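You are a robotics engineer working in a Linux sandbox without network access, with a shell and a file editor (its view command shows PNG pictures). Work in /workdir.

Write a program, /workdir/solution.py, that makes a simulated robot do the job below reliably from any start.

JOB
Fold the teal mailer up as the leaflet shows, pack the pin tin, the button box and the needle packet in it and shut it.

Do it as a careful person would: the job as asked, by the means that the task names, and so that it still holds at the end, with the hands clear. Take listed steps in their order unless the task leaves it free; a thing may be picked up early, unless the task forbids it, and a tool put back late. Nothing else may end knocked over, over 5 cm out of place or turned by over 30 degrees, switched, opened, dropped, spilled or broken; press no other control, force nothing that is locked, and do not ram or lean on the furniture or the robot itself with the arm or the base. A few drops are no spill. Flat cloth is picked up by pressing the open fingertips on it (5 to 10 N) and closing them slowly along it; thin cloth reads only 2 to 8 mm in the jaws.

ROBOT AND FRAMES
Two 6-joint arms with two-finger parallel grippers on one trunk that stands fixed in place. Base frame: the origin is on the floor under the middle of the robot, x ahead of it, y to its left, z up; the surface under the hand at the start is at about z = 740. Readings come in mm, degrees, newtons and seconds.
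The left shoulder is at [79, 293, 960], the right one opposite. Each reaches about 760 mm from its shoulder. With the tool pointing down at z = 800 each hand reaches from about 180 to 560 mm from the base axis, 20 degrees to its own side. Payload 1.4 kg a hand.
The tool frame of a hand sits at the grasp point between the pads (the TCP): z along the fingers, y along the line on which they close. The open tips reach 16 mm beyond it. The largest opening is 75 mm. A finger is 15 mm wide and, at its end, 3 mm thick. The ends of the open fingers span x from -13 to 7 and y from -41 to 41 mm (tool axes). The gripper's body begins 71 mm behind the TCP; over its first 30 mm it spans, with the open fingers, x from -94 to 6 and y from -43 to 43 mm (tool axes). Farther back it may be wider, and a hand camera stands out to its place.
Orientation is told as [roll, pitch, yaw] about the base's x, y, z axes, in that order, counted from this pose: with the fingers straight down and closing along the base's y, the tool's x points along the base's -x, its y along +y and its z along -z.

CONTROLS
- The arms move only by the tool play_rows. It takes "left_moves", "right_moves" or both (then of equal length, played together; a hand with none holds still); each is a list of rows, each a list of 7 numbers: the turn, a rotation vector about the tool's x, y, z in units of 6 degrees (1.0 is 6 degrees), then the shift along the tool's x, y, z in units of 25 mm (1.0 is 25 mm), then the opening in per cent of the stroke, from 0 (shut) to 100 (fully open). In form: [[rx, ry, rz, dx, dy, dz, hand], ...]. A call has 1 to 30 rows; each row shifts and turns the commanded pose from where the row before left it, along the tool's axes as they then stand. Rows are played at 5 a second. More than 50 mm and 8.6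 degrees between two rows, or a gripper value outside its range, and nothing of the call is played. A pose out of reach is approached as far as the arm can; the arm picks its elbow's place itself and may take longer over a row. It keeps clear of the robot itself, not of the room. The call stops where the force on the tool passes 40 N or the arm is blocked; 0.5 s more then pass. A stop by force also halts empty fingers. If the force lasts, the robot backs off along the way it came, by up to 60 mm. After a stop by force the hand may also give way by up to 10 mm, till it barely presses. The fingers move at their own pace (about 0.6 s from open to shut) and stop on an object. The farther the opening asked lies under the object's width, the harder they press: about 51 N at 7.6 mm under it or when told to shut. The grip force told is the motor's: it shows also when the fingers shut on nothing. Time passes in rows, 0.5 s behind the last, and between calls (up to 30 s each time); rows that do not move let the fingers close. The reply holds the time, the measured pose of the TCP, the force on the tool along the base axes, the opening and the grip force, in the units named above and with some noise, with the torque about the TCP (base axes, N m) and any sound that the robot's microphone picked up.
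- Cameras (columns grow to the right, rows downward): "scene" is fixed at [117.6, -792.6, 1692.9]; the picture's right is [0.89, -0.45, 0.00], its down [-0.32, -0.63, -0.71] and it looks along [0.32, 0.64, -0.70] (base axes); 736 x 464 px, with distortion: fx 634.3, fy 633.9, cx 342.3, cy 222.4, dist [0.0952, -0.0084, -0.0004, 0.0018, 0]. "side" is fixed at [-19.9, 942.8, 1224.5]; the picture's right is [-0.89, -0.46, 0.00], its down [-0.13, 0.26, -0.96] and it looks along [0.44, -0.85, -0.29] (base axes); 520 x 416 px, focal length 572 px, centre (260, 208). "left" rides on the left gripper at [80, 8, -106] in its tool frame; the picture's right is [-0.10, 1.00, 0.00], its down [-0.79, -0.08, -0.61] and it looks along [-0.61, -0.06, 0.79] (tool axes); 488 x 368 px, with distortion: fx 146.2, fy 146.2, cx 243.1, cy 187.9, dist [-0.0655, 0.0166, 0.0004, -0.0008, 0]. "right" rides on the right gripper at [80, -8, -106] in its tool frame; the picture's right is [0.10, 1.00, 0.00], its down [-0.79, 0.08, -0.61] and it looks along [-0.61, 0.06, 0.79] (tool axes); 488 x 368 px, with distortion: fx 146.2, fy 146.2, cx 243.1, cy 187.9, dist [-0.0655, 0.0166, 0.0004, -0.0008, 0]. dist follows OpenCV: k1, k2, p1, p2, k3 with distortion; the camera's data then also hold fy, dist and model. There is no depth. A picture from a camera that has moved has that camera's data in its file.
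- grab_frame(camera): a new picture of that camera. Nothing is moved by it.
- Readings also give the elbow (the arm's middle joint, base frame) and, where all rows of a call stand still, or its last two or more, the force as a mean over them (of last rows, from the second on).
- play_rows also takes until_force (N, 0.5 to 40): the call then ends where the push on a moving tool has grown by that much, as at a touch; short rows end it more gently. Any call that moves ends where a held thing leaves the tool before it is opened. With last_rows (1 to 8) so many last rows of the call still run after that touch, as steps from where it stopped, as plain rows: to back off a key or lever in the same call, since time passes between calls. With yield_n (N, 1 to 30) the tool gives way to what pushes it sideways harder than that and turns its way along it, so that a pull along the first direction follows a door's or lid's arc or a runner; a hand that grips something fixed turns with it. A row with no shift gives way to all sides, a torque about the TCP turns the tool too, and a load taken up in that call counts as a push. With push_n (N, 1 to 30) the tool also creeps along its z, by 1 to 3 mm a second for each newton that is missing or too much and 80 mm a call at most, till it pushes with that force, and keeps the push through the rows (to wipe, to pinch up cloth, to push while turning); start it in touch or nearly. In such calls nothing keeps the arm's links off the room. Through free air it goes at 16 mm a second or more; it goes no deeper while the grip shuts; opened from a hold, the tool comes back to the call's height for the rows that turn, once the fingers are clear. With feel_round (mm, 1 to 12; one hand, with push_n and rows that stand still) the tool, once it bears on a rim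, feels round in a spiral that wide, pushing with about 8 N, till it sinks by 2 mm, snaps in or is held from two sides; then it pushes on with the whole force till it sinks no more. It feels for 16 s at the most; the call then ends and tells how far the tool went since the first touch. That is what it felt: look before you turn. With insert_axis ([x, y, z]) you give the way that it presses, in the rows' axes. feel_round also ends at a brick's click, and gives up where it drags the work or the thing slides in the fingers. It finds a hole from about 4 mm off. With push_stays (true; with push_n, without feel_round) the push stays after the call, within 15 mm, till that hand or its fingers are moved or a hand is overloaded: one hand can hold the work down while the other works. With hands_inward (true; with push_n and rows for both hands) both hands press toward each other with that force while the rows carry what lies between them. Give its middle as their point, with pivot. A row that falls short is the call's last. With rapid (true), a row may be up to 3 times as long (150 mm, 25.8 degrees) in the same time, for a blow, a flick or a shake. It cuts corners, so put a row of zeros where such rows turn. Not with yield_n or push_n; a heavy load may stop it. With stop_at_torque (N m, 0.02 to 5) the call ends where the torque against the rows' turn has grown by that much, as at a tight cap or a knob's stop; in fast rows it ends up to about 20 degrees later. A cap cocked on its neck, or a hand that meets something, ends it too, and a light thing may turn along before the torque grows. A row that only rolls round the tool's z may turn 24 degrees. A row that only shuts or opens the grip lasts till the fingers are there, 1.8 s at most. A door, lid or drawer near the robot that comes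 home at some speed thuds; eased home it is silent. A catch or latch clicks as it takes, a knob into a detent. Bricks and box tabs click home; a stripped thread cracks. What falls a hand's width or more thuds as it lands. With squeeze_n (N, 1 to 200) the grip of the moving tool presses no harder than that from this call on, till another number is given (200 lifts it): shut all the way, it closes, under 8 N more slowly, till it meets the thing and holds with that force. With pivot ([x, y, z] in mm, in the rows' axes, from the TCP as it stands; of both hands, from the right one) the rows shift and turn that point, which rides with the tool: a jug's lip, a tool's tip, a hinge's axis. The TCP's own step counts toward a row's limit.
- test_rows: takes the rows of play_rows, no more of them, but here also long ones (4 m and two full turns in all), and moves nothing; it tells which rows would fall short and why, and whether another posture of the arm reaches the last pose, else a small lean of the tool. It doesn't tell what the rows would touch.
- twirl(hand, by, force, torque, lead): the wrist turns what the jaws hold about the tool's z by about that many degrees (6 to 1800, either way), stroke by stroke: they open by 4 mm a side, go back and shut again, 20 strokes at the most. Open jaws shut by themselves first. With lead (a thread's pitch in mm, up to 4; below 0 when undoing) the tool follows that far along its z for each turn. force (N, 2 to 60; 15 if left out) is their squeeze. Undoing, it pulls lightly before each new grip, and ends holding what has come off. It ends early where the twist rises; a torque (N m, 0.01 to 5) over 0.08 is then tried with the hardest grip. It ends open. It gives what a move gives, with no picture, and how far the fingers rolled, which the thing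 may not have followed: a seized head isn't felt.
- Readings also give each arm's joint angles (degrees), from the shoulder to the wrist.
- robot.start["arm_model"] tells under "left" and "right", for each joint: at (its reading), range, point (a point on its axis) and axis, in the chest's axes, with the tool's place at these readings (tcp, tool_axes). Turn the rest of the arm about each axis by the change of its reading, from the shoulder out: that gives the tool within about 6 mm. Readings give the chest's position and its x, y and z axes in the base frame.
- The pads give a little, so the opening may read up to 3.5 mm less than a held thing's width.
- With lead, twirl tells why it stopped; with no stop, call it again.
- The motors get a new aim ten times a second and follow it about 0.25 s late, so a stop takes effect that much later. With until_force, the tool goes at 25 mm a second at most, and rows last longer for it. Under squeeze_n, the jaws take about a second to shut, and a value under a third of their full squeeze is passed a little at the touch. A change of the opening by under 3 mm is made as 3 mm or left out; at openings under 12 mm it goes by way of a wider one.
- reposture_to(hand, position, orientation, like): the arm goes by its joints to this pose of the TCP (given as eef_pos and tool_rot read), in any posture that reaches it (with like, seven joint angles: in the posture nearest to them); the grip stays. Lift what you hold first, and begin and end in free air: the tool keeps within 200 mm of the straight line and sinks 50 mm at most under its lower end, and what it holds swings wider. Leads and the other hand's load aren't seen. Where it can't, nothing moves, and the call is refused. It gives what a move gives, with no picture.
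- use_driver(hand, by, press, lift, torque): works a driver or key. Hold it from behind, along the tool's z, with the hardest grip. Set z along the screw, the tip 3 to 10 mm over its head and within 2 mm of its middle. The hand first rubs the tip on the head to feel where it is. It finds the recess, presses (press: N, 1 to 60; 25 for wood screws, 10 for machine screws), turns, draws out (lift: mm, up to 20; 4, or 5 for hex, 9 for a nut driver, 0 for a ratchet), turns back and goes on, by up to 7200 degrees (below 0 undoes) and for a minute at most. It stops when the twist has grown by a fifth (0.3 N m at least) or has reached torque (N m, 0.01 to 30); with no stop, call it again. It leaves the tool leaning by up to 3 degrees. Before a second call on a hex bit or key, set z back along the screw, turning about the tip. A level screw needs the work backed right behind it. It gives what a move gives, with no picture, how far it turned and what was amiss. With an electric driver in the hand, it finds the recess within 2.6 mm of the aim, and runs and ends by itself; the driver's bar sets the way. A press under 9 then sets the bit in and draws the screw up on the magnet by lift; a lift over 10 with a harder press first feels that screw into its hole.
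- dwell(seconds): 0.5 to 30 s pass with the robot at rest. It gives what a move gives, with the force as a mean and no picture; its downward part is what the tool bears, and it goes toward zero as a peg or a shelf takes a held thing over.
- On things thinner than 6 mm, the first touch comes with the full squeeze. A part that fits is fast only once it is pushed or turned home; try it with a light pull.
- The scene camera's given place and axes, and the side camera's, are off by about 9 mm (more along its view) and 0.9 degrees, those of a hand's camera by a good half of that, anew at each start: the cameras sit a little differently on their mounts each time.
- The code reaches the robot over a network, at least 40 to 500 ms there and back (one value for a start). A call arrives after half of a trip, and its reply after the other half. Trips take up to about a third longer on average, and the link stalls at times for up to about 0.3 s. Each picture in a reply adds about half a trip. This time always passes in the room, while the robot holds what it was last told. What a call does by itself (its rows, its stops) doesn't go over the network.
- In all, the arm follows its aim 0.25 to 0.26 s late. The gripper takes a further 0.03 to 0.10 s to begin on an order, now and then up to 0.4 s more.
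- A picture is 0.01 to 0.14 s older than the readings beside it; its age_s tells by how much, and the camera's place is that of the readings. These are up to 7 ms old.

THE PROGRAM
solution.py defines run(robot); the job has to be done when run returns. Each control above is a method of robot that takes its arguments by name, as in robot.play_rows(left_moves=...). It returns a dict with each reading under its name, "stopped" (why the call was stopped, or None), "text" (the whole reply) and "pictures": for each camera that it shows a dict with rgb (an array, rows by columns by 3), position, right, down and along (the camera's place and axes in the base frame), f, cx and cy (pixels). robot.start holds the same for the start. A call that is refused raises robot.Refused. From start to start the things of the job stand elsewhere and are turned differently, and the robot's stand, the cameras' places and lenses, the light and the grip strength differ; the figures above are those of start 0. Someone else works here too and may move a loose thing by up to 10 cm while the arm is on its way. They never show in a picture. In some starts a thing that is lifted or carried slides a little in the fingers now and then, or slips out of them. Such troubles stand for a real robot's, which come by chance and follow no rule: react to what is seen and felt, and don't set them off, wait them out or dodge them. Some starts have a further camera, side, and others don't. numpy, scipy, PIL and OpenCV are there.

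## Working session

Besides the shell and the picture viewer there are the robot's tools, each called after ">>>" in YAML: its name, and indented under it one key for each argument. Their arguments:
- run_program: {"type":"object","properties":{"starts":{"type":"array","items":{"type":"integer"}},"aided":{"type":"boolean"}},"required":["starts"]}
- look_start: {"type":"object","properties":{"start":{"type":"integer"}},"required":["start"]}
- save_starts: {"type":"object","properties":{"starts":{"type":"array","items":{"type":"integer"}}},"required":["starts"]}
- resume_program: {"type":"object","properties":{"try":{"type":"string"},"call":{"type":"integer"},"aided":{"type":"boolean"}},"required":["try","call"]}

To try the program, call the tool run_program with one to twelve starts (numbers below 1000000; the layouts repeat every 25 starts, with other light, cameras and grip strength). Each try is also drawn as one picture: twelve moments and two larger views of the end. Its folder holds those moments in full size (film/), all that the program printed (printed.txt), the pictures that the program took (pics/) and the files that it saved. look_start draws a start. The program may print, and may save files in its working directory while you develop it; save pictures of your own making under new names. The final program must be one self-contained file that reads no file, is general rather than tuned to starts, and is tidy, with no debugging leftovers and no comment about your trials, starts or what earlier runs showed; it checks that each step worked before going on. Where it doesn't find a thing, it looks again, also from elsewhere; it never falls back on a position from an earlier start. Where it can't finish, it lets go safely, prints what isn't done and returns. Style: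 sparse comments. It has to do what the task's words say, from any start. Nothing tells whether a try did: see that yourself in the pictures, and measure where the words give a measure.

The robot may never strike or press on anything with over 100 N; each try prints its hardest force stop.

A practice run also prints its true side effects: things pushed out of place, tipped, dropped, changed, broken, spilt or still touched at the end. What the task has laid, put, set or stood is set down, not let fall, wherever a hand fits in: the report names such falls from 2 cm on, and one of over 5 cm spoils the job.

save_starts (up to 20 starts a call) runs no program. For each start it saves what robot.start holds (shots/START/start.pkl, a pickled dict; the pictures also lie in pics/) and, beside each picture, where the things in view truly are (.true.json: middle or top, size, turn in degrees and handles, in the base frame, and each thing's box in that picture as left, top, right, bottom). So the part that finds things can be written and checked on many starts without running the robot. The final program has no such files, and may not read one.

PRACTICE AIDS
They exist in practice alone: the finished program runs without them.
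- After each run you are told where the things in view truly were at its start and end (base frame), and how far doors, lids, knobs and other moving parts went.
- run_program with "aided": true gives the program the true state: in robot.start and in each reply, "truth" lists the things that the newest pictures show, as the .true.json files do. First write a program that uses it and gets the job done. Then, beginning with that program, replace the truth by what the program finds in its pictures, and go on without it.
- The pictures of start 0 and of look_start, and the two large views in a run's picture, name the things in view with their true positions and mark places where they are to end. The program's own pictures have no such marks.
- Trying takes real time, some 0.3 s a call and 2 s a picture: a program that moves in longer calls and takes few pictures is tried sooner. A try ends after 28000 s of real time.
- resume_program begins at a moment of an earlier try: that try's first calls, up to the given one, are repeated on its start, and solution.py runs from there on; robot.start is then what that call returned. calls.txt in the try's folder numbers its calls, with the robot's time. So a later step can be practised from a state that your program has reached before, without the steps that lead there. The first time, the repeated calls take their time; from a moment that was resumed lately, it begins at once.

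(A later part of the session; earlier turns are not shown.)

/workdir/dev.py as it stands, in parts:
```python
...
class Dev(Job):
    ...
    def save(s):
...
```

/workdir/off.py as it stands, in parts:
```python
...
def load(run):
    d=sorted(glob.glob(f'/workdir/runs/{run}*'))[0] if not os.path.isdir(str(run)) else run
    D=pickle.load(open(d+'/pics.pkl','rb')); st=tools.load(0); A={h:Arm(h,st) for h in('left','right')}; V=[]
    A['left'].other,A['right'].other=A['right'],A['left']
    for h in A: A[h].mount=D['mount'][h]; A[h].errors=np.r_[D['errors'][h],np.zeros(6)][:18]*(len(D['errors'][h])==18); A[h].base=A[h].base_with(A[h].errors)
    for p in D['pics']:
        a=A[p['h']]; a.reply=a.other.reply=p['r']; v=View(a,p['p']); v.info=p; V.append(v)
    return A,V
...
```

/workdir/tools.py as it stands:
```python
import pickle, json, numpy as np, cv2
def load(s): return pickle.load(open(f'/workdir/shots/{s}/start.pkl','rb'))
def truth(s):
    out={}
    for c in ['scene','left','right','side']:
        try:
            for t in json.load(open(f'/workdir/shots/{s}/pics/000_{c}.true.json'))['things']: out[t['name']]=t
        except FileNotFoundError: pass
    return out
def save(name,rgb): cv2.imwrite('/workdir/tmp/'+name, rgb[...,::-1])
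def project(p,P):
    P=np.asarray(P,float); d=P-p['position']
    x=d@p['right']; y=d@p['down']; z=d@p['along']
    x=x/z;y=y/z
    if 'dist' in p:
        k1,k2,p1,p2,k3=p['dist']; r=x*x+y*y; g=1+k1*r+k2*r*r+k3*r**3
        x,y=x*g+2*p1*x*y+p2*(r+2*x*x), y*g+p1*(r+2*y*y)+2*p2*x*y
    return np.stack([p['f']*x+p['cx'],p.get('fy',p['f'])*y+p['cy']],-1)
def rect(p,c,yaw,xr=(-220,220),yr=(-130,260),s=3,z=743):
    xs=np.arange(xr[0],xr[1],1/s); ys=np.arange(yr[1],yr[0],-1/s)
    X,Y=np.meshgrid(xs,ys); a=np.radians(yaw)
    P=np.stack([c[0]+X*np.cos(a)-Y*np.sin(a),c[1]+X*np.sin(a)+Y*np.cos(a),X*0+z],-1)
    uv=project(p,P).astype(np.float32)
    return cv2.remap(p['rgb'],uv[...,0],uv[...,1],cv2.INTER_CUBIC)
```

```bash
cd /workdir && cat src/e_rig.py src/f_poses.py
```

```text
# ---------------------------------------------------------------- motion

JOINT_WEIGHTS = np.array([1, 1, 1, 1, 1, 0.5])


class Rig:
    """Moves both arms by true poses and keeps them clear of the room and of each other."""

    def __init__(self, robot):
        self.robot = robot
        self.arms = self.left, self.right = [Arm(name, robot.start) for name in ("left", "right")]
        self.left.other, self.right.other = self.right, self.left
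        self.random = np.random.default_rng(1)
        self.near, self.far, self.left_end, self.right_end = 0.0, np.full(GRID.shape[1], 520.0), 0.0, 1e3
        self.middle, self.platform, self.berth = 0.0, np.array([186.0, 872.0]), 5
        self.clicks = 0
        self.settle()

    def note(self, reply):
        for arm in self.arms:
            arm.reply = reply
        return self.listen(reply)

    def listen(self, reply):
        self.clicks += bool(re.search(r"heard:.*click", reply["text"]))
        return reply

    def settle(self):
        for arm in self.arms:
            arm.aim = arm.pose

    def wait(self, seconds):
        self.note(self.robot.dwell(seconds=seconds))

    def picture(self, arm):
        return View(arm, self.listen(self.robot.grab_frame(camera=arm.name))["pictures"][arm.name])

    def move(self, arm, poses, opening=None, step=20, rest=1):
        """Goes through the poses. A single opening is set at once, a list of them along the way."""
        poses = np.reshape(poses, (-1, 4, 4))
        if opening is not None and not np.ndim(opening):
            arm.opening, opening = opening, None
        self.play([{arm: (T, arm.opening if opening is None else opening[i])} for i, T in enumerate(poses)], step, rest)

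    def move_both(self, legs, step=20, rest=1):
        self.play([{arm: (T, arm.opening) for arm, T in leg.items()} for leg in legs], step, rest)

    def jaws(self, arm, opening, rest=3):
        self.move(arm, arm.aim, opening, rest=rest)

    def play(self, legs, step, rest):
        rows, reached, leg_of_row = {arm: [] for arm in self.arms}, {arm: [] for arm in self.arms}, []
        for index, leg in enumerate(legs):
            goals = {arm: leg.get(arm, (arm.aim, arm.opening)) for arm in self.arms}
            commands = {arm: arm.aim_at(goals[arm][0]) for arm in self.arms}
            changes = [inv(arm.command) @ commands[arm] for arm in self.arms]
            count = 1 + int(max(max(np.linalg.norm(D[:3, 3]) / step, np.linalg.norm(rotvec_of(D)) / min(8, 0.7 * step))
                                for D in changes))
            for arm in self.arms:
                path = [blend(arm.command, commands[arm], t) for t in np.linspace(0, 1, count + 1)]
                for A, B, opening in zip(path, path[1:], np.linspace(arm.opening, goals[arm][1], count + 1)[1:]):
                    D = inv(A) @ B
                    rows[arm].append(np.r_[rotvec_of(D) / 6, D[:3, 3] / 25, min(100, opening / 0.75)].tolist())
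                    reached[arm].append((B, opening))
                arm.command, arm.opening = commands[arm], goals[arm][1]
            leg_of_row += [index] * count
        for arm in self.arms:
            rows[arm] += [[0] * 6 + rows[arm][-1][6:]] * rest
        for first in range(0, len(leg_of_row) + rest, 30):
            moves = {arm.name + "_moves": rows[arm][first:first + 30] for arm in self.arms}
            reply = self.note(self.robot.play_rows(**moves))
            stop, short = reply["stopped"], re.findall(r"(\w+) hand out of reach", reply["text"])
            if stop or short:
                number = re.search(r"row (\d+)", stop or "")
                row = min(first + (int(number[1]) if number else 30), len(leg_of_row)) - 1
                for arm in self.arms:
                    arm.command, arm.opening = reached[arm][row]
                    if stop or arm.name in short:
                        arm.command = arm.reading
                if stop and "left the tool" in stop:
                    return self.play(legs[leg_of_row[row]:], step, rest)
                self.platform += 8 * ("robot's body" in reply["text"])
                self.berth += 8 * ("other arm" in reply["text"])
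                self.settle()
                raise Setback(stop or "a pose is out of reach")

    def table_margins(self, points):
        """Room between points and the leaflet, the reels and the robot's platform."""
        x, y, z = points[:, :3].T
        return [np.interp(y, GRID[0, :, 1], self.far) + 0.3 * (z - TABLE) - x,
                np.maximum(y - self.right_end, z - TABLE - 90),
                np.maximum((points[:, [0, 2]] - self.platform).max(1), np.minimum(x - 86, 785 - z))]

    def margins(self, arm, T, opening, other, things):
        """Room left at a pose; `other` are the other arm's spheres, `things` a tree of points to keep off."""
        spheres = arm.spheres(T, opening)
        centres, index = spheres[:, :3], np.arange(len(spheres))
        housing = np.linalg.norm(centres - apply(arm.mirror, SHOULDER - 20 * Z), axis=1) - 90
        gaps = self.table_margins(centres) + [
            np.where(index < len(index) - 20, housing, np.inf),
            np.where(index < 24, np.inf, centres[:, 2] - TABLE + 8),
            (cdist(centres, other[:, :3]) - other[:, 3]).min(1) - self.berth,
            things.query(centres, distance_upper_bound=120)[0]]
        return np.r_[(gaps - spheres[:, 3]).min(1), 3 * arm.solve(T)[1]]

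    def clearance(self, arm, poses, opening, things):
        other = arm.other.spheres(arm.other.pose, arm.other.opening)
        return min(self.margins(arm, T, opening, other, things).min() for T in poses)

    def things(self):
        return cKDTree(np.zeros((1, 3)))

    def travel(self, arm, goal, opening=None):
        """Goes to a pose through free air, by the first route that leaves room."""
        opening = arm.opening if opening is None else opening
        widest, things = max(opening, arm.opening), self.things()
        wanted = min(20, self.clearance(arm, [arm.aim, goal], widest, things) - 2)

        def joints(T):
            return np.clip(arm.solve(T)[0], *(LIMITS.T + arm.errors[:6] + [[5], [-5]]))

        def route(lift_from, lift_to, by_home):
            stops = [raised(arm.aim, lift_from)] * (lift_from > 0) + [self.home_pose(arm)] * by_home
            stops = [arm.solve(arm.aim)[0], *map(joints, stops + [raised(goal, lift_to)] * (lift_to > 0)), arm.solve(goal)[0]]
            return [arm.forward(q) for a, b in zip(stops, stops[1:])
                    for q in np.linspace(a, b, 2 + int((abs(b - a) / [4, 4, 5, 7, 7, 8]).max()))[1:]]

        best = -np.inf, None
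        for choice in sorted(np.ndindex(4, 4, 2), key=lambda c: c[0] + c[1] + 2.5 * c[2]):
            poses = route(50 * choice[0], 50 * choice[1], choice[2])
            best = max(best, (self.clearance(arm, poses, widest, things), poses), key=lambda option: option[0])
            if best[0] >= wanted:
                break
        self.move(arm, best[1], opening, step=40)
        arm.true_up()

    def within_reach(self, arm, T):
        """The pose, tipped about the fingertips as far as the reach asks."""
        tip = apply(T, TIP)
        axis = unit(np.cross(Z, apply(arm.mirror, SHOULDER) - tip))
        return max((turn(axis * angle, tip) @ T for angle in (0, 7, 14, -7, 21, -14, 28)),
                   key=lambda option: min(4, arm.solve(option)[1]))

    def home_pose(self, arm):
        return tool([330, self.middle + 300 * arm.side, 905], lean(8, 8 * arm.side), 0.6 * arm.side * Y - X)

    def go_home(self, arm):
        if not np.allclose(arm.aim, self.home_pose(arm), atol=0.2):
            self.travel(arm, self.home_pose(arm))

    def viewpoints(self, arm, target, distance, count):
        """Poses from which the hand's camera sees the target over its fingers, with their joint angles."""
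        options, things = [], self.things()
        for _ in range(4000):
            T = tool(np.zeros(3), lean(*self.random.uniform(-40, 40, 2)), np.array([*self.random.normal(size=2), 0]))
            camera = T @ arm.mount
            sight = camera[:3, :3] @ unit(self.random.uniform([-0.5, -0.6, 1], [0.5, -0.2, 1]))
            T = pose(target - camera[:3, 3] - sight * distance * self.random.uniform(0.85, 1.2)) @ T
            if sight[2] < -0.7 and arm.solve(T)[1] > 10 and self.clearance(arm, [T], 75, things) > 25:
                options.append(T)
                if len(options) == count:
                    break
        options = options or [self.home_pose(arm)]
        return options, np.array([arm.solve(T)[0] for T in options]) * JOINT_WEIGHTS

    def tour(self, arm, target, distance, count):
        """Viewpoints that differ as much as they can."""
        options, angles = self.viewpoints(arm, target, distance, 12 * count)
        taken = []
        while len(taken) < min(count, len(options)):
            taken.append(cdist(angles, angles[taken] if taken else [angles.mean(0)]).min(1).argmax())
        return [options[i] for i in sorted(taken, key=lambda i: angles[i, 5])]

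    def glances(self, arm, points, distance, like, count=3, merit=lambda eye: 0):
        """Pictures of some points: first a good one from a posture like the given one, then from elsewhere."""
        target = points.mean(0)
        options, angles = self.viewpoints(arm, target, distance, 60)
        cameras, other = np.array(options) @ arm.mount, arm.other.spheres(arm.other.pose, arm.other.opening)
        eyes = cameras[:, :3, 3]
        scores = np.array([in_sight(camera, points, other, -0.15).mean() + merit(eye) + 0.4 * unit(eye - target)[2]
                           - 0.3 * np.linalg.norm(eye - target) / distance for camera, eye in zip(cameras, eyes)])
        scores -= (1 - cdist(eyes, points).min(1) / 160).clip(0)
        scores -= np.linalg.norm(angles - arm.solve(like)[0] * JOINT_WEIGHTS, axis=1) / 700
        for _ in range(count):
            best = scores.argmax()
            self.travel(arm, options[best])
            yield self.picture(arm)
            scores -= 0.5 * np.exp(-((np.linalg.norm(eyes - eyes[best], axis=1) / 130) ** 2))


# ---------------------------------------------------------------- hand poses in the mailer's frame

WALL, LID, TUCK = 55.0, 89.8, 48.7
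LID_REACH = 67.0  # from the lid's crease to the fingertips that hold it
CORNER = np.array([7.0, 0.0, 16.0])


def across_crease(origin, outward, out, height, leaning, sideways=0, at=TIP):
    """Pose in the upright plane across a long crease, with the wrist leaning outward."""
    c, s = cos_sin(leaning)
    return tool(origin + outward * out + Z * height, -Z * c - outward * s, X, np.zeros(3)) @ turn(-Y * sideways) @ pose(-at)


def behind(out, height, leaning):
    return across_crease(46.5 * Y, Y, out, height, leaning, 10, CORNER)


def before(out, height, leaning):
    return across_crease(25 * X - 46.5 * Y, -Y, out, height, leaning)


def tuck_lift_path(overlap):
    """A fingertip that bears on the tuck's edge takes it up by friction."""
    path = [behind(WALL + LID + TUCK + 3 - overlap, height, 0) for height in (-4.5, -1.5)]
    for rise, leaning in ((8, 8), (18, 22), (30, 35), (45, 45), (60, 48), (75, 48)):
        (out, height), angle = chain_end([WALL, LID, TUCK - overlap], rise * np.array([0.48, 0.39, 0.13]))
        path.append(behind(out + 3, height - 1.5, leaning))
    return path


def lid_grip(back, slope, reach=LID_REACH):
    return behind(*chain_end([WALL, reach], [back, slope - back])[0], 90 - slope)


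def lid_push(back):
    """The held lid drives the back wall; a slight pull keeps the two from buckling while they are in line."""
    c, s = cos_sin(back)
    slope = np.interp(back, [5, 40, 100, 135], [27, 37, 62, 75])
    return lid_grip(back, slope, LID_REACH + 2 * (back < 90)), np.array([0, -s, c])


def front_grip(angle, reach=30):
    return before(*np.multiply(reach, cos_sin(angle)), 90 - angle)


def front_push(angle):
    c, s = cos_sin(angle)
    return before(44 * c + 3 * s, 44 * s - 3 * c, 52), np.array([0, s, c])


def wall_grip(side, leaning=50):
    return tool([26 * side, -46.5, 35], lean(leaning * side, 0), side * X)


def ear_push(wall, side, angle):
    """Shut fingers that touch an ear's outer face, and the way they push."""
    def late(first, last):
        return np.interp(angle, [60, 120], [first, last])

    name = (wall + " ear", side)
    frame = MAILER.frame(creased(FLAT, {wall: 90 if wall == "front" else late(88, 78), name: angle}), name)
    if wall == "front":
        T = tool(apply(frame, [105 * side, -46.5 - late(20, 16), 0]), lean(52 * side, late(0, 12)), side * X)
    else:  # low on the ear, or its foot jams on the floor; slim side toward the lid's wing
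        tip = apply(frame, [(108 if angle < 80 else 105) * side, 46.5 + late(11, 16), 0])
        T = tool(tip, lean(32 * side, late(10, -8)), 0.15 * Y - side * X)
    points = apply(inv(frame) @ T, finger_points(0, range(0, 66, 2), 2))
    outline = PANELS[name][3].astype(np.float32)
    depth = max(z for x, y, z in points if cv2.pointPolygonTest(outline, (x, y), False) >= 0)
    return pose(-frame[:3, 2] * (depth + CARD / 2)) @ T, frame[:3, 2]


def back_ear_grip(side, back):
    return tool(apply(turn(X * (back - 90)), [0, -22, 27]) + [75 * side, 46.5, 0], lean(4 * side, 7), Y)


def beside(side, out, y, height, leaning, opening=0, finger=1):
    """Pose over a side flap with the upper (1) or the lower (-1) finger's tip at a point."""
    c, s = np.multiply(finger * (opening / 2 + 1.5), cos_sin(leaning))
    return tool([side * (out + c), y, height - s], lean(side * leaning, 0), Y)


def under_side(side):
    return [beside(side, 210, -15, 6, 45), beside(side, 176, -15, 6, 48)]


def side_path(side):
    """Poses and openings: the upper finger rolls the inner wall in while the lower one raises the outer."""
    path = []
    for outer, roll, leaning, opening in ((12, 6, 52, 0), (30, 14, 55, 0), (45, 20, 56, 10), (60, 28, 58, 35),
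                                          (75, 36, 58, 50), (88, 45, 58, 52)):
        (out, height), angle = chain_end([55.1, 6.8, 33], [outer, roll / 2, roll / 2])
        c, s = cos_sin(angle)
        y = np.interp(outer, [12, 60], [-10, 18])
        path.append((beside(side, 78.3 + out + 3 * s, y, height - 3 * c, leaning, opening), opening))
    for height, leaning, opening in ((40, 45, 52), (38, 30, 50), (36, 15, 46), (34, 0, 40), (30, 0, 34), (26, 0, 28)):
        path.append((beside(side, 80, 18, height, leaning, opening, -1), opening))
    return path


def side_entry(side):
    """The way in at a wall that has been rolled before: the lower finger raises it, however far it has sprung open."""
    return [(beside(side, out, y, height, 58, opening, -1), opening)
            for out, y, height, opening in ((185, -10, 12, 70), (112, 10, 14, 74), (82, 18, 39, 52))]


def side_angles(side, *angles):
    return {(name, side): angle for name, angle in zip(("outer wall", "wall top", "inner wall"), angles)}


def astride(side, height):
    return tool([75 * side, 18, height], -Z, Y)


def on_side(side):
    """Shut fingers on a side wall's top, turned so that their tips lie across it."""
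    return tool([72 * side, 12, 57], -Z, Y - side * X)


def lid_frame(back, lid):
    return MAILER.frame(creased(FLAT, {"back": back, "lid": lid}), "lid") @ pose(101.5 * Y)


def wing_grip(side, back, lid, angle):
    outward = apply(turn(-side * Y * angle), side * X)
    c, s = cos_sin(20)
    return lid_frame(back, lid) @ tool([67 * side, 50, 0] + 29 * outward, -Y * c - outward * s, -outward)


def tuck_grip(side, back, lid, angle):
    c, s = cos_sin(33)
    return lid_frame(back, lid) @ pose(LID * Y, X * angle) @ tool([12 * side, 28, 0], -Y * c - side * X * s, side * X)


def wedge(side, lift, tilt, opening, leaning=30):
    """Pose with one fingertip on the lid's top, which stands at `lift`, and the other before the tuck."""
    (c, s), (c_side, s_side) = cos_sin(lift + tilt), cos_sin(leaning)
    point = apply(lid_frame(90, 90 - lift), [10, LID - 26, -CARD / 2]) - np.array([0, s, c]) * opening / 2
    return tool(point, np.array([-side * s_side, c * c_side, -s * c_side]), side * X)


def wedge_opening(tilt, tuck):
    """The opening at which the second finger bends the tuck to this angle."""
    (c, s), (c_tuck, s_tuck) = cos_sin(tilt), cos_sin(180 - tuck - tilt)
    return (1.5 + (26 * c - 1.5 * s) * s_tuck) / c_tuck + 26 * s + 1.5 * c


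def backstop(side):
    return tool([6 * side, 51.5, 26], lean(59 * side, 26), side * X)


def item_grip(yaw, leaning):
    """Pose in an item's frame; at yaw 0 and 180 the fingers close across its width."""
    return turn(Z * yaw) @ tool([0, 0, 3 + 7 * abs(cos_sin(leaning)[1]) - Item.HEIGHT / 2], lean(leaning, 0), X)


def packing_pose(item, x, y, yaw=0):
    """The hand with an item on the mailer's floor, tilted so that it leans away from the near wall."""
    tilt = 13 * np.sign(y)
    height = (CARD + item.HEIGHT + item.width * abs(cos_sin(tilt)[1])) / 2
    return pose([x, y, height], Z * yaw) @ turn(X * tilt) @ item_grip(0, 22)
```

```bash
cd /workdir && cat solution.py dev.py exp.py dr sol trc
```

```text
import sys; sys.path.insert(0,'/workdir')
from exp import *
FAULTS.update({9:'shut',14:'shut',21:'shut'})
def run(robot): dev_run(robot,patience=6,cls=E1)
import sys,pickle,time,copy,traceback,glob,os; sys.path.insert(0,'/workdir')
import main
from main import *
np.set_printoptions(precision=1,suppress=True,linewidth=220)
LOG=open('log.txt','w'); TRACE=open('trace.txt','w'); MOVES=[]
def log(*a,**k): print(*a,file=LOG,flush=True,**k)
main.print=lambda *a:log('!!',*a)
def f0(v): return ','.join(f'{x:.0f}' for x in v)
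TNAME={'front wall':'front','back wall':'back','lid':'lid','tuck flap':'tuck'}
for n,s in(('left',-1),('right',1)):
    for a,b in(('front ear','front ear'),('back ear','back ear'),('outer wall','outer wall'),('wall top','wall top'),('inner wall','inner wall'),('lid wing','wing')): TNAME[f'{n} {a}']=(b,s)
def short(k): return k if isinstance(k,str) else k[0][0]+k[0].split()[-1][:3]+'-+'[k[1]>0]
class Spy:
    def __init__(s,robot,g): s.robot=robot; s.g=g
    def __getattr__(s,k):
        f=getattr(s.robot,k)
        if k in('play_rows','dwell'): s.g.calls+=1
        return f
    def grab_frame(s,**k):
        s.g.calls+=1; r=s.robot.grab_frame(**k); s.g.spy({'t':s.g.t,**r}); return r
class Dev(Job):
    def __init__(s,robot):
        s.calls=0; s.truth=flat_state(0,0,0); s.titems={}; s.pics=[]; s.tilt=0; s.age=np.zeros(22); s.aided='truth' in robot.start; s.fmax=0
        super().__init__(Spy(robot,s)); s.note(robot.start)
    def note(s,r):
        s.spy(r)
        if 'left the tool' in (r.get('stopped') or ''): log('  left',s.calls)
        elif r.get('stopped') or 'out of reach' in r['text']: log('   STOP',s.calls,[l[:260] for l in r['text'].split('\n') if 'reach' in l or 'stop' in l or 'short' in l],'qL',f0(np.delete(r['left_joint angles'],2)),'qR',f0(np.delete(r['right_joint angles'],2)))
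        for l in r['text'].split('\n'):
            if 'heard' in l: log('   ',s.calls,l[:80])
        s.fmax=max(s.fmax,*[np.linalg.norm(r[h+'_contact_force']) for h in('left','right')])
        super().note(r)
        if s.box is not None: s.trace()
        return r
    def trace(s):
        fr=[f.name+':'+str(f.lineno) for f in traceback.extract_stack() if f.filename.endswith('main.py') and f.name not in('play','move','work','note','jaws','move_both','wait','approach')][-1]
        out=f'{s.calls} {fr}'; B=inv(s.frame); last=s.__dict__.setdefault('last',{})
        for a in s.arms:
            p=apply(B@a.pose,TIP); k=last.get(a.name)
            if k is None or np.linalg.norm(k[:3]-p)>1 or abs(k[3]-a.width)>.6 or (s.__dict__.get('verbose') is a):
                out+=f" {a.name[0]} {f0(p)} d{f0(p-apply(B@a.aim,TIP))} F{f0(B[:3,:3]@a.reply[a.name+'_contact_force'])} w{a.width:.1f}"+(f" g{a.reply[a.name+'_finger_force']:.0f}" if 5<a.width<22 else ''); last[a.name]=np.r_[p,a.width]
        if s.aided:
            old=last.setdefault('truth',s.truth.copy())
            for k,i in SLOT.items():
                if abs(s.truth[i]-old[i])>(.9 if k[0]=='wall top' else 2): out+=f' {short(k)}={s.truth[i]:.0f}'; old[i]=s.truth[i]
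            if np.abs(s.truth-old)[:4].max()>1 or abs(s.tilt-last.get('tilt',0))>1: old[:4]=s.truth[:4]; last['tilt']=s.tilt; out+=' box'+f0([*apply(B,s.truth[:3])[:2],wrap(s.truth[3]-s.box[3]),s.tilt])
        print(out,file=TRACE,flush=True)
    def spy(s,r):
        for t in r.get('truth',[]):
            if t['name']=='teal mailer': s.truth[[0,1,3]]=*t['centre'][:2],t['yaw']; s.tilt=t['tilt']; s.age[0]=r['t']
            elif t['name'][12:] in TNAME: k=SLOT[TNAME[t['name'][12:]]]; s.truth[k]=t['now']; s.age[k]=r['t']
            elif 'teal' not in t['name']: s.titems[t['name']]=(*t['centre'],t.get('yaw'),t.get('tilt'))
    @property
    def t(s): return s.left.reply['t']
    def picture(s,arm):
        v=super().picture(arm); r={k:x for k,x in arm.reply.items() if k not in('truth','text','pictures')}
        s.pics.append(dict(h=arm.name,r=r,p=v.lens,errors=arm.errors.copy(),truth=s.truth.copy(),age=s.t-s.age,items=dict(s.titems),box=None if s.box is None else s.box.copy(),expected=dict(s.expected),locked=dict(s.locked),call=s.calls)); return v
    def place(s):
        e=wrap(s.box-s.truth)[[0,1,3]]
        return f0(s.box[[0,1,3]])+(' err %.1f,%.1f,%.1f'%tuple(e) if s.aided else '')
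    def look(s,arm,like=None):
        if s.seen_by is arm: return
        n=len(s.pics); old=s.box.copy(); exp=dict(s.expected)
        try: super().look(arm,like)
        finally:
            out=[]
            for k,i in SLOT.items():
                fresh=s.aided and s.t-s.age[i]<1
                if k in exp or abs(s.box[i]-old[i])>5 or (fresh and abs(s.box[i]-s.truth[i])>6): out.append(f'{short(k)} {s.box[i]:.0f}'+(f'/{s.truth[i]:.0f}' if fresh else ''))
            log(f'  look {arm.name[0]} #{n}'+'+'*(len(s.pics)-n-1),s.place(),f'mv {np.hypot(*(s.box-old)[:2]):.0f}',*out)
    def find_blank_again(s,arm): super().find_blank_again(arm); log('  blank',s.place())
    def carry(s,arm,place): log('  carry',arm.name[0],f0(place)); super().carry(arm,place)
    def push(s,*a): lag=super().push(*a); log(f'  push lag {lag:.1f}'); return lag
    def check_grip(s,arm):
        if not 1<arm.width<4.5: log('  width',arm.width)
        super().check_grip(arm)
    def titem(s,item):
        t=[v for k,v in s.titems.items() if item.name in k]
        return t[0] if t else None
    def ierr(s,item):
        t=s.titem(item)
        if item.state is None: return 'none'
        return f0(item.state[[0,1,3]])+(' err %.1f,%.1f,%.0f z%.0f tilt%.0f'%(item.state[0]-t[0],item.state[1]-t[1],wrap(item.state[3]-t[3],180),t[2],t[4] or 0) if t else '')
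    def check_hold(s,item,grip):
        if item.state is not None: log('  pick',item.name[:3],s.ierr(item),'w',s.left.width)
        super().check_hold(item,grip)
    def register(s,view):
        r=super().register(view)
        if r is None: log('  register none')
        return r
    def locate(s,item):
        try: super().locate(item)
        finally: log('  locate',item.name[:3],s.ierr(item),'in box',f0(apply(inv(s.frame),item.state[:3])) if item.state is not None else '')
    def look_inside(s,item):
        r=super().look_inside(item); t=s.titem(item)
        log('  inside',item.name[:3],r[0],'?' if r[1] is None else f0(r[1][:2]),'/',f0(apply(inv(placement(s.truth)),t[:3]))+' y%.0f t%.0f'%(wrap(t[3]-s.truth[3],180),t[4] or 0) if t else ''); return r
    def survey(s):
        super().survey(); log('  survey',s.place(),'table',f0([s.near,np.median(s.far),s.left_end,s.right_end]),*[s.ierr(i) for i in s.items],sep=' | ')
    def dump(s):
        pickle.dump(dict(pics=s.pics,mount={a.name:a.mount for a in s.arms},errors={a.name:a.errors for a in s.arms}),open('pics.pkl','wb'))
    def attempt(s,name,step,*args):
        s.save(); log(f'[{s.index}] {name} t={s.t:.0f} call={s.calls} F{s.fmax:.0f}'); s.fmax=0; s.index+=1
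        if s.index>s.until: raise KeyboardInterrupt
        return super().attempt(name,step,*args)
    def withdraw(s):
        s.fails+=1
        if s.fails>s.patience: raise KeyboardInterrupt
        super().withdraw()
    def save(s):
        d={k:v for k,v in s.__dict__.items() if k not in('robot','pics','until','patience','fails')}
        if s.index>5: d['sightings']=[]
        if s.index>0:
            keep=[a.reply for a in s.arms]
            for a in s.arms: a.reply={k:x for k,x in a.reply.items() if k!='pictures'}
            ev=[(v,v.evidence,v.rgb,v.yellowness) for v,*_ in s.sightings]
            for v,*_ in ev: v.evidence=v.rgb=v.yellowness=None
            pickle.dump(d,open(f'state{s.index:02d}.pkl','wb'))
            for v,a,b,c in ev: v.evidence,v.rgb,v.yellowness=a,b,c
            for a,r in zip(s.arms,keep): a.reply=r
    def steps(s): return super().steps()[s.index:]
def dev_run(robot,resume=None,until=99,patience=99,cls=None):
    cls=cls or Dev
    if resume and robot.start['t']>1:
        for name,k in resume:
            d=pickle.load(open(glob.glob(f'/workdir/runs/{name}*')[0]+f'/state{k:02d}.pkl','rb'))
            if np.allclose(d['left'].reply['left_eef_pos']+d['left'].reply['right_eef_pos'],robot.start['left_eef_pos']+robot.start['right_eef_pos'],atol=1.5) and abs(d['left'].reply['t']-robot.start['t'])<40: break
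        else: log('no state matches')
        g=cls.__new__(cls); g.__dict__.update(d); g.robot=Spy(robot,g); g.pics=[]; g.__dict__.setdefault('berth',5); g.__dict__.setdefault('platform',np.array([186.,872])); [setattr(a,'place',b) for a,b in zip(g.items,((-30.5,-18),(26.5,-18),(-1,26)))]
    else: g=cls(robot); g.index=0
    g.until,g.patience,g.fails=until,patience,0
    try: g.carry_out()
    except KeyboardInterrupt: log('cut at',g.t,g.calls)
    except Exception: log(traceback.format_exc())
    g.dump()
from dev import *
import tools
def layout(robot):
    c=[t['centre'] for t in robot.start['truth'] if t['name']=='teal mailer'][0]
    return min(range(25),key=lambda n:np.linalg.norm(np.subtract(tools.truth(n)['teal mailer']['centre'],c)))
FAULTS={}
class E1(Dev):
    def __init__(s,robot):
        s.faults=set(FAULTS.get(layout(robot),'').split()); super().__init__(robot)
    def fault(s,k):
        if k in s.faults: s.faults.remove(k); log('  FAULT',k); return True
    def pinch_side(s,arm):
        if s.fault('spring'+arm.name[0]): return s.work(arm,astride(arm.side,80))
        super().pinch_side(arm)
    def jaws(s,arm,opening,rest=3):
        if opening==9.6 and s.fault('wide'+arm.name[0]): opening=12
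        super().jaws(arm,opening,rest)
    def lay_in(s,item,grip):
        p=item.place
        if item.name[0]=='b' and s.fault('offset'): item.place=(p[0]+11,p[1])
        try: super().lay_in(item,grip)
        finally: item.place=p
    def straighten(s,item,state):
        c=s.calls; super().straighten(item,state)
        if s.calls>c: s.look_inside(item)
    def work(s,arm,poses,*a,**k):
        if s.index==21 and a and np.ndim(a[0]) and list(a[0])==[42,55] and s.fault('shut'):
            super().work(arm,[wedge(1,21,45,42),wedge(1,21,58,55),wedge(1,40,45,72),backed(wedge(1,60,40,72),50)],[42,55,72,72],step=8)
            s.wait(3); s.look(arm); raise Setback('test')
        super().work(arm,poses,*a,**k)
#!/bin/bash
cd /workdir; ./build.sh; python3 dryrun.py "$@" 2>&1 | grep -E "==|(far|reel|plat|hous|other|joint|~things)=-|Error|Trace|File|total|Setback" | cut -c1-260 | sed 's/  */ /g'
#!/bin/bash
printf "import sys; sys.path.insert(0,'/workdir')\nfrom dev import *\ndef run(robot): dev_run(robot,$1)\n" > /workdir/solution.py; /workdir/build.sh
#!/bin/bash
# tr run from to
awk -v a=${2:-0} -v b=${3:-9999} '$1>=a && $1<=b' /workdir/runs/$1*/trace.txt | cut -c1-200
```

```bash
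cd /workdir && cp main.py tmp/main_before_ctx.py && ./dr 8 && ls runs | tail -14 && cat runs/080_start121/printed.txt && tail -5 runs/080_start121/calls.txt && grep -n -i "force\|stop" runs/080_start121/calls.txt | head -20
```

```text
== start 8
total 1042.8000000000554
079_start62
079_start63
080_start101
080_start103
080_start105
080_start108
080_start109
080_start114
080_start120
080_start121
081_start108
081_start109
081_start114
081_start121
Could not roll and lock the right side wall: stopped in row 10 (right hand): the force on the tool passed its limit at 40 N (the readings are from after the stop); the commanded pose is now the measured one.
Could not roll and lock the right side wall: stopped in row 10 (right hand): the force on the tool passed its limit at 40 N (the readings are from after the stop); the commanded pose is now the measured one.
The mailer is folded, packed and shut.
548 1308.5 s grab_frame
549 1311.5 s play_rows
550 1313.8 s play_rows
551 1315.2 s play_rows
552 1316.2 s play_rows
```

```bash
cd /workdir && sed -n 385,436p runs/080_start121/calls.txt | cut -c1-220; ls runs/080_start121
```

```text
385 913.1 s play_rows
386 914.9 s play_rows
387 918.9 s play_rows
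388 922.5 s play_rows
389 923.9 s play_rows
390 925.9 s play_rows
391 928.1 s play_rows
392 928.9 s play_rows
393 931.3 s play_rows
394 932.7 s play_rows
395 934.9 s play_rows
396 937.3 s play_rows
397 938.7 s play_rows
398 940.3 s play_rows
399 943.8 s play_rows
400 943.9 s grab_frame
401 949.4 s play_rows
402 950.6 s play_rows
403 953.0 s play_rows
404 954.6 s play_rows
405 955.7 s play_rows
406 956.9 s play_rows
407 959.2 s play_rows
408 960.8 s play_rows
409 963.3 s play_rows
410 964.9 s play_rows
411 967.0 s play_rows
412 971.2 s play_rows
413 975.0 s play_rows
414 979.5 s play_rows
415 979.6 s grab_frame
416 982.7 s play_rows
417 982.8 s grab_frame
418 984.8 s play_rows
419 986.2 s play_rows
420 988.0 s play_rows
421 989.8 s play_rows
422 994.3 s play_rows
423 994.4 s grab_frame
424 996.3 s play_rows
425 998.3 s play_rows
426 999.9 s play_rows
427 1002.1 s play_rows
428 1009.1 s play_rows
429 1009.2 s grab_frame
430 1015.8 s play_rows
431 1015.9 s grab_frame
432 1019.7 s play_rows
433 1019.8 s grab_frame
434 1022.0 s play_rows
435 1023.4 s play_rows
436 1025.2 s play_rows
calls.txt
film
film.png
pics
printed.txt
solution.py
```

```bash
cd /workdir && ls runs/080_start121/pics | tr '\n' ' ' | cut -c1-2500; echo; ls runs/080_start121/film; grep -n "roll and lock\|^\[1[1-3]\]" runs/081_start121/log.txt; cat runs/081_start121/log.txt | sed -n 1,200p | grep -A14 "^\[12\]"
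```

```text
000_left.json 000_left.png 000_right.json 000_right.png 000_scene.json 000_scene.png 000_side.json 000_side.png 003_right.json 003_right.png 004_left.json 004_left.png 009_right.json 009_right.png 012_right.json 012_right.png 014_right.json 014_right.png 017_right.json 017_right.png 020_right.json 020_right.png 023_right.json 023_right.png 027_left.json 027_left.png 030_left.json 030_left.png 033_left.json 033_left.png 035_left.json 035_left.png 038_left.json 038_left.png 040_left.json 040_left.png 043_left.json 043_left.png 045_left.json 045_left.png 059_left.json 059_left.png 075_left.json 075_left.png 090_left.json 090_left.png 109_right.json 109_right.png 129_right.json 129_right.png 148_right.json 148_right.png 152_left.json 152_left.png 159_right.json 159_right.png 168_right.json 168_right.png 178_right.json 178_right.png 200_left.json 200_left.png 215_left.json 215_left.png 235_left.json 235_left.png 249_left.json 249_left.png 256_right.json 256_right.png 268_right.json 268_right.png 280_right.json 280_right.png 291_right.json 291_right.png 300_left.json 300_left.png 312_left.json 312_left.png 318_left.json 318_left.png 330_left.json 330_left.png 337_left.json 337_left.png 349_left.json 349_left.png 369_left.json 369_left.png 385_left.json 385_left.png 395_right.json 395_right.png 407_left.json 407_left.png 414_right.json 414_right.png 426_left.json 426_left.png 433_right.json 433_right.png 452_right.json 452_right.png 468_left.json 468_left.png 470_left.json 470_left.png 476_left.json 476_left.png 483_left.json 483_left.png 485_left.json 485_left.png 487_left.json 487_left.png 493_left.json 493_left.png 499_left.json 499_left.png 501_left.json 501_left.png 503_left.json 503_left.png 510_left.json 510_left.png 516_left.json 516_left.png 518_left.json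 518_left.png 527_right.json 527_right.png 539_right.json 539_right.png 549_right.json 549_right.png 559_left.json 559_left.png 570_left.json 570_left.png 576_left.json 576_left.png 589_left.json 589_left.png 607_left.json 607_left.png 

00_0s.png
01_42s.png
02_101s.png
03_144s.png
04_211s.png
05_296s.png
06_462s.png
07_653s.png
08_811s.png
09_949s.png
10_1170s.png
11_1316s.png
46:[11] roll and lock the left side wall t=735 call=290 F13
54:[12] roll and lock the right side wall t=840 call=336 F20
61:[13] place the mailer for packing t=941 call=379 F21
[12] roll and lock the right side wall t=840 call=336 F20
  look l #40 392,-130,91 err -3.9,-1.5,0.3 mv 5 lid -40/-38
  carry l 390,-41,93
  look r #41 390,-37,93 err 0.1,1.7,-0.3 mv 4
  left 361
    367 heard: click
  look r #42 391,-38,93 err 0.9,0.2,0.0 mv 1 owal- 87/90 wtop- 92/82 iwal- 92/97
[13] place the mailer for packing t=941 call=379 F21
[14] pack the pin tin t=950 call=383 F2
  look l #43 387,-39,94 err -1.8,-1.1,-0.4 mv 4
  pick pin 510,187,1 err 5.3,-2.3,-1 z748 tilt0 w 33.2
  inside pin True -27,-20 / -28,-19,10 y1 t0
[15] pack the button box t=985 call=400 F5
  look l #47 386,-39,93 err -3.4,-0.7,-0.8 mv 2
  pick but 312,162,91 err -0.1,-1.2,-0 z748 tilt0 w 32.9
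```

```bash
cd /workdir && python3 -c "
from PIL import Image
n=['385_left','395_right','407_left','414_right','426_left','433_right']
im=Image.new('RGB',(488*3,368*2))
for i,k in enumerate(n): im.paste(Image.open(f'runs/080_start121/pics/{k}.png'),(488*(i%3),368*(i//3)))
im.save('tmp/m.png')
"; grep -n grab_frame runs/080_start121/calls.txt | awk '{print $1}' | cut -d: -f2 | tr '\n' ' '; cat runs/080_start121/pics/395_right.json | head -c 600; ./trc 081_start121 336 362
```

```text
3 4 7 9 11 13 15 17 20 22 24 26 28 30 32 34 45 57 69 85 102 119 122 128 136 144 164 178 196 209 215 226 237 247 256 267 273 284 290 302 321 336 345 357 363 375 381 400 415 417 423 429 431 433 439 445 447 449 455 461 463 472 483 493 502 513 519 531 548 {"position": [291.1, -183.6, 1045.4], "right": [-0.1415, 0.8476, 0.5115], "down": [0.7451, -0.249, 0.6187], "along": [0.6517, 0.4686, -0.5963], "f": 146.2, "cx": 243.1, "cy": 187.9, "fy": 146.2, "dist": [-0.0655, 0.0166, 0.0004, -0.0008, 0], "model": "radial", "age_s": 0.02}336 press_side:1722 l 71,12,83 d-1,0,1 F1,2,0 w0.0
337 let_go:1348 r -17,-49,35 d4,-1,-0 F0,-2,-1 w2.7 box6,-2,1,1
338 let_go:1349 r -18,-50,34 d3,-1,-1 F0,0,-0 w29.6
339 let_go:1350 l 71,12,84 d-1,0,2 F-1,-0,0 w0.0 r -92,-53,113 d-1,-4,-2 F0,-0,-0 w29.6
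340 travel:821 r -236,64,162 d-0,-1,-2 F-0,-1,-0 w29.6
341 travel:821 l 33,14,144 d56,7,-65 F-3,-2,1 w0.0 r -236,66,165 d-1,1,2 F0,-1,1 w29.6
342 travel:821 l -23,8,208 d-0,1,-0 F-0,-0,-0 w0.0
344 travel:821 l 26,-50,126 d-0,-3,1 F-0,0,1 w30.0 r -240,69,165 d-1,1,2 F-0,-0,-1 w29.6
345 take_wall:1332 l 26,-45,33 d0,1,-2 F-0,-1,1 w30.0
346 grip_card:1314 l 26,-49,34 d0,-2,-1 F1,2,2 w2.7 box0,-2,1,1
347 bear_down:1343 l 29,-48,30 d-14,-11,15 F1,1,9 w2.7 front=89
348 carry:1357 l 24,-51,38 d-2,-4,3 F-1,-1,-1 w2.7 box-2,-5,1,1
349 carry:1358 l 115,-50,36 d-0,-5,1 F-0,-2,-1 w2.7 box86,-4,2,0
350 bear_down:1343 l 29,-47,29 d-11,-9,11 F2,1,10 w2.7 r -327,76,166 d-1,1,2 F0,0,0 w29.6 box2,-0,0,1
351 travel:821 r -83,47,187 d0,-0,-1 F0,-2,1 w29.6
353 travel:821 l 26,-46,30 d-11,-9,11 F1,-0,10 w2.7 r -214,-14,65 d-3,1,0 F1,2,1 w0.0
354 roll_side:1656 l 30,-50,43 d0,-4,1 F-0,-0,-1 w2.7 r -211,-15,64 d0,-0,-0 F0,1,1 w0.0 box-1,-3,1,6
355 roll_side:1657 r -175,-16,5 d2,-1,0 F-1,-2,-1 w0.0
356 roll_side:1658 l 25,-47,36 d-1,-1,1 F2,2,1 w2.7 r -175,-11,19 d-3,-1,-0 F-1,-2,-2 w0.0 owal-=12 wtop-=6 iwal-=6 box-1,-2,0,0
357 bear_down:1343 l 28,-45,30 d-13,-9,12 F1,-2,11 w2.7 box1,-1,0,0
358 roll_side:1662 r -74,18,63 d-2,-0,-2 F-2,2,-1 w50.4 owal-=90 wtop-=20 iwal-=12
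359 roll_side:1668 r -65,19,22 d-0,1,-4 F0,2,3 w27.7 wtop-=99 iwal-=51
360 pinch_side:1694 r -68,18,12 d7,0,-2 F3,0,3 w27.7 iwal-=59
361 pinch_side:1696 l 26,-46,32 d-14,-9,14 F-0,-0,1 w2.7 r -72,17,16 d3,-1,-4 F-1,-0,-1 w14.8 g3 fear-=89 wtop-=74 iwal-=99 box0,-1,0,2
362 pinch_side:1696 l 27,-44,30 d-13,-8,11 F-0,-0,10 w2.7 r -74,16,19 d1,-2,-1 F1,0,-3 w14.6 g2
```

View /workdir/tmp/m.png

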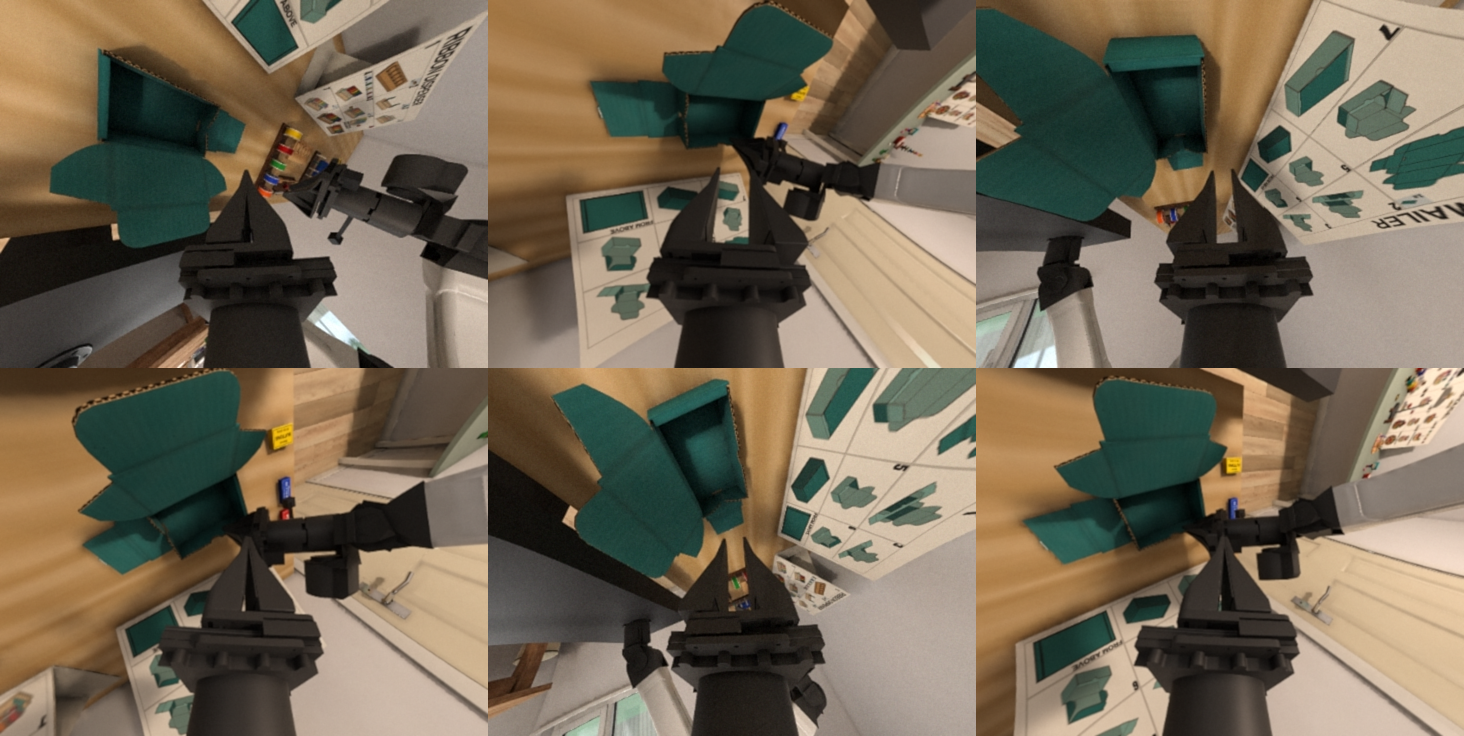

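```bash
cd /workdir && sed -n 336,392p runs/080_start121/calls.txt | awk '{printf "%s %s %s | ",$1,$2,$4; if (NR%5==0) print ""}'; echo; python3 - <<'E'
import json
for k in ['385_left','395_right','407_left','414_right','426_left','433_right']:
    print(k,json.load(open(f'/workdir/runs/080_start121/pics/{k}.json'))['position'])
E
cat src/b_arm.py
```

```text
336 802.5 grab_frame | 337 806.5 play_rows | 338 809.0 play_rows | 339 810.5 play_rows | 340 812.5 play_rows | 
341 815.9 play_rows | 342 818.7 play_rows | 343 820.5 play_rows | 344 824.2 play_rows | 345 824.2 grab_frame | 
346 827.2 play_rows | 347 829.4 play_rows | 348 831.9 play_rows | 349 833.2 play_rows | 350 834.9 play_rows | 
351 837.5 play_rows | 352 838.9 play_rows | 353 840.5 play_rows | 354 842.3 play_rows | 355 846.6 play_rows | 
356 851.5 play_rows | 357 851.6 grab_frame | 358 853.8 play_rows | 359 856.2 play_rows | 360 857.8 play_rows | 
361 859.9 play_rows | 362 864.9 play_rows | 363 865.0 grab_frame | 364 868.0 play_rows | 365 870.3 play_rows | 
366 872.8 play_rows | 367 874.1 play_rows | 368 875.8 play_rows | 369 878.4 play_rows | 370 879.8 play_rows | 
371 881.4 play_rows | 372 883.2 play_rows | 373 887.2 play_rows | 374 891.4 play_rows | 375 891.5 grab_frame | 
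376 893.9 play_rows | 377 896.3 play_rows | 378 897.9 play_rows | 379 899.9 play_rows | 380 904.4 play_rows | 
381 904.5 grab_frame | 382 907.1 play_rows | 383 909.3 play_rows | 384 911.9 play_rows | 385 913.1 play_rows | 
386 914.9 play_rows | 387 918.9 play_rows | 388 922.5 play_rows | 389 923.9 play_rows | 390 925.9 play_rows | 
391 928.1 play_rows | 392 928.9 play_rows | 
385_left [421.5, -55.9, 1052.1]
395_right [291.1, -183.6, 1045.4]
407_left [413.3, 112.4, 979.4]
414_right [291.3, -61.3, 1050.7]
426_left [359.7, 84.7, 1024.5]
433_right [316.7, -111.8, 1083.4]
# ---------------------------------------------------------------- arms

LIMITS = np.array([[-148, 173], [-88, 118], [24, 175], [-88, 88], [2, 178], [-118, 118]])
STIFFNESS = np.array([5, 5, 4, 0.25, 0.25, 0.2])  # N m per degree
FRICTION = np.array([0.18, 0.3, 0.2, 0.35, 0.3, 0.4])  # degrees by which a joint trails its aim
ZEROED_AT = np.array([400.0, 300.0, 800.0])  # about here the readings fit whatever the joints' offsets
SHOULDER = np.array([60.0, 300.0, 960.0])
UPPER_ARM, FOREARM, ELBOW_KINK = 264.0, 252.24, 13.76
FINGER_HEIGHT = [0, 6, 12, 21, 28, 34, 42, 50, 59, 66, 76]
FINGER_BACK = [-8, -11, -17, -26, -33, -40, -52, -68, -88, -92, -92]
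FINGER_THICKNESS = [3, 3, 3.5, 5, 7, 9, 12, 16, 21, 23, 23]


def finger_points(width, heights=FINGER_HEIGHT, across=7):
    points = []
    for height in heights:
        back = np.interp(height, FINGER_HEIGHT, FINGER_BACK)
        outer = width / 2 + np.interp(height, FINGER_HEIGHT, FINGER_THICKNESS)
        points += [[x, y, TIP[2] - height] for x in np.linspace(back, 7, 2 + int((7 - back) / across))
                   for y in (-outer, outer)]
    return np.array(points)


GRIPPER_SPHERES = np.array(
    [[x, y, z, 0] for x in np.linspace(-94, 6, 9) for y in np.linspace(-43, 43, 7) for z in (-71, -85)
     if abs(y) > 40 or x < -90 or x > 5]
    + [[-44, 0, z, 30] for z in range(-100, -170, -14)]
    + [[x, 0, -106, 6] for x in range(-10, 80, 12)] + [[80, 0, -108, 18]], float)


def camera_pose(picture):
    return tool(picture["position"], picture["along"], np.array(picture["right"]), np.zeros(3))


class Arm:
    """Kinematics and calibration of one arm. All poses are true ones, not readings."""

    def __init__(self, name, reply):
        self.name, self.reply = name, reply
        self.side = 1 if name == "left" else -1
        self.mirror = np.diag([1.0, self.side, 1, 1])
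        self.errors = np.zeros(18)  # joint offsets, the camera's shift and turn, the base's shift and turn
        self.base = np.eye(4)
        self.zeroed = self.solve(tool(apply(self.mirror, ZEROED_AT), -Z, -X, np.zeros(3)))[0]
        self.mount = inv(self.reading) @ camera_pose(reply["pictures"][name])
        self.tip_in_camera = None
        self.opening = self.width
        self.lead, self.trim = np.zeros((2, 6))  # what the commands add against friction and against sag
        self.command = self.reading
        self.other = self.aim = self.hold = None

    def links(self, q):
        radial = np.array([*cos_sin(-q[0]), 0])
        normal = np.array([-radial[1], radial[0], 0])
        c, s = cos_sin(np.array([q[1], q[1] + q[2] - ELBOW_KINK, q[1] + q[2] + q[3], q[4], q[5], q[1] + q[2]]))
        shoulder = SHOULDER + 20 * radial
        elbow = shoulder + UPPER_ARM * (radial * s[0] + Z * c[0])
        wrist = elbow + FOREARM * (radial * s[1] + Z * c[1])
        forward, level = radial * s[2] + Z * c[2], radial * c[2] - Z * s[2]
        z = forward * s[3] - normal * c[3]
        x = level * c[4] - np.cross(z, level) * s[4]
        hand = wrist + 74 * forward
        T = tool(hand + 44 * x, z, x, -166.3 * Z)
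        joints = np.array([shoulder, elbow, elbow + 60 * (Z * s[5] - radial * c[5]), wrist, hand, hand - 50 * level])
        return self.mirror @ T @ self.mirror, apply(self.mirror, joints)

    def nominal(self, q):
        return self.links(q)[0]

    def forward(self, q):
        return self.base @ self.nominal(q)

    def base_with(self, errors):
        here, there = self.nominal(self.zeroed)[:3, 3], self.nominal(self.zeroed + errors[:6])[:3, 3]
        return turn(errors[15:18], here) @ pose(errors[12:15] + here - there)

    def corrected(self, reading, joints, errors):
        return self.base_with(errors) @ self.nominal(joints + errors[:6]) @ inv(self.nominal(joints)) @ reading

    def solve(self, T):
        """Joint angles for a pose, and their least margin to the limits."""
        x, _, z, point = (self.mirror @ inv(self.base) @ T @ self.mirror)[:3].T
        hand = point - 44 * x - 166.3 * z - SHOULDER
        azimuth = np.degrees(np.arctan2(hand[1], hand[0]))
        radial = np.array([*cos_sin(azimuth), 0])
        normal = np.array([-radial[1], radial[0], 0])
        pitch = np.degrees(np.arctan2(z @ radial, z[2]))
        c, s = cos_sin(pitch)
        out, up = hand @ radial - 74 * s - 20, hand[2] - 74 * c
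        span = np.clip(np.hypot(out, up), 30, UPPER_ARM + FOREARM - 0.01)
        q2 = np.degrees(np.arctan2(out, up) - np.arccos((UPPER_ARM**2 + span**2 - FOREARM**2) / (2 * UPPER_ARM * span)))
        q3 = np.degrees(np.arccos((span**2 - UPPER_ARM**2 - FOREARM**2) / (2 * UPPER_ARM * FOREARM))) + ELBOW_KINK
        level = radial * c - Z * s
        q = np.array([-azimuth, q2, q3, wrap(pitch - q2 - q3), 90 + np.degrees(np.arcsin(np.clip(z @ normal, -1, 1))),
                      -np.degrees(np.arctan2(x @ np.cross(z, level), x @ level))])
        margins = (q - self.errors[:6] - LIMITS.T) * [[1], [-1]]
        return q, margins.min() - max(0, np.hypot(out, up) - span)

    def aim_at(self, T):
        """Sets the aim and returns the command that takes the tool there."""
        q = self.solve(T)[0]
        self.aim, self.lead = T, np.clip(self.lead + q - self.solve(self.aim)[0], -FRICTION, FRICTION)
        return self.nominal(q - self.errors[:6] + self.lead + self.trim) @ inv(self.forward(q)) @ T

    def true_up(self):
        """At rest in free air: has the next command make up for what the tool is off its aim."""
        miss = self.solve(self.aim)[0] - self.solve(self.pose)[0]
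        strain = self.lead + miss
        self.trim = np.clip(self.trim + strain - np.clip(strain, -FRICTION, FRICTION), -1.2, 1.2)
        self.lead = np.clip(strain + 3 * miss, -FRICTION, FRICTION)

    def loaded(self, T, force, at=TIP):
        """The aim at which the soft joints exert `force` while the tool rests at T."""
        q = self.solve(T)[0]
        torques = force @ slopes(lambda a: apply(self.forward(a), at), q) * np.degrees(1e-3)
        return self.forward(q + torques / STIFFNESS) @ inv(self.forward(q)) @ T

    def spheres(self, T, width):
        joints = apply(self.base, self.links(self.solve(T)[0])[1])
        hand = np.r_[np.pad(finger_points(width), ((0, 0), (0, 1))), GRIPPER_SPHERES]
        hand[:, :3] = apply(T, hand[:, :3])
        return np.vstack([hand] + [np.c_[np.linspace(joints[i], joints[i + 1], n), np.full(n, radius)]
                                   for i, n, radius in ((4, 4, 42), (3, 4, 43), (2, 10, 46), (1, 2, 75), (0, 8, 38))])

    @property
    def joints(self):
        return np.delete(self.reply[self.name + "_joint angles"], 2)

    @property
    def reading(self):
        roll, pitch, yaw = self.reply[self.name + "_tool_rot"]
        return pose(self.reply[self.name + "_eef_pos"], Z * yaw) @ turn(Y * pitch) @ turn(X * roll) @ turn(Y * 180)

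    @property
    def pose(self):
        return self.corrected(self.reading, self.joints, self.errors)

    @property
    def force(self):
        return np.array(self.reply[self.name + "_contact_force"])

    @property
    def width(self):
        return self.reply[self.name + "_gripper_width"]

    @property
    def squeeze(self):
        return self.reply[self.name + "_finger_force"]
```

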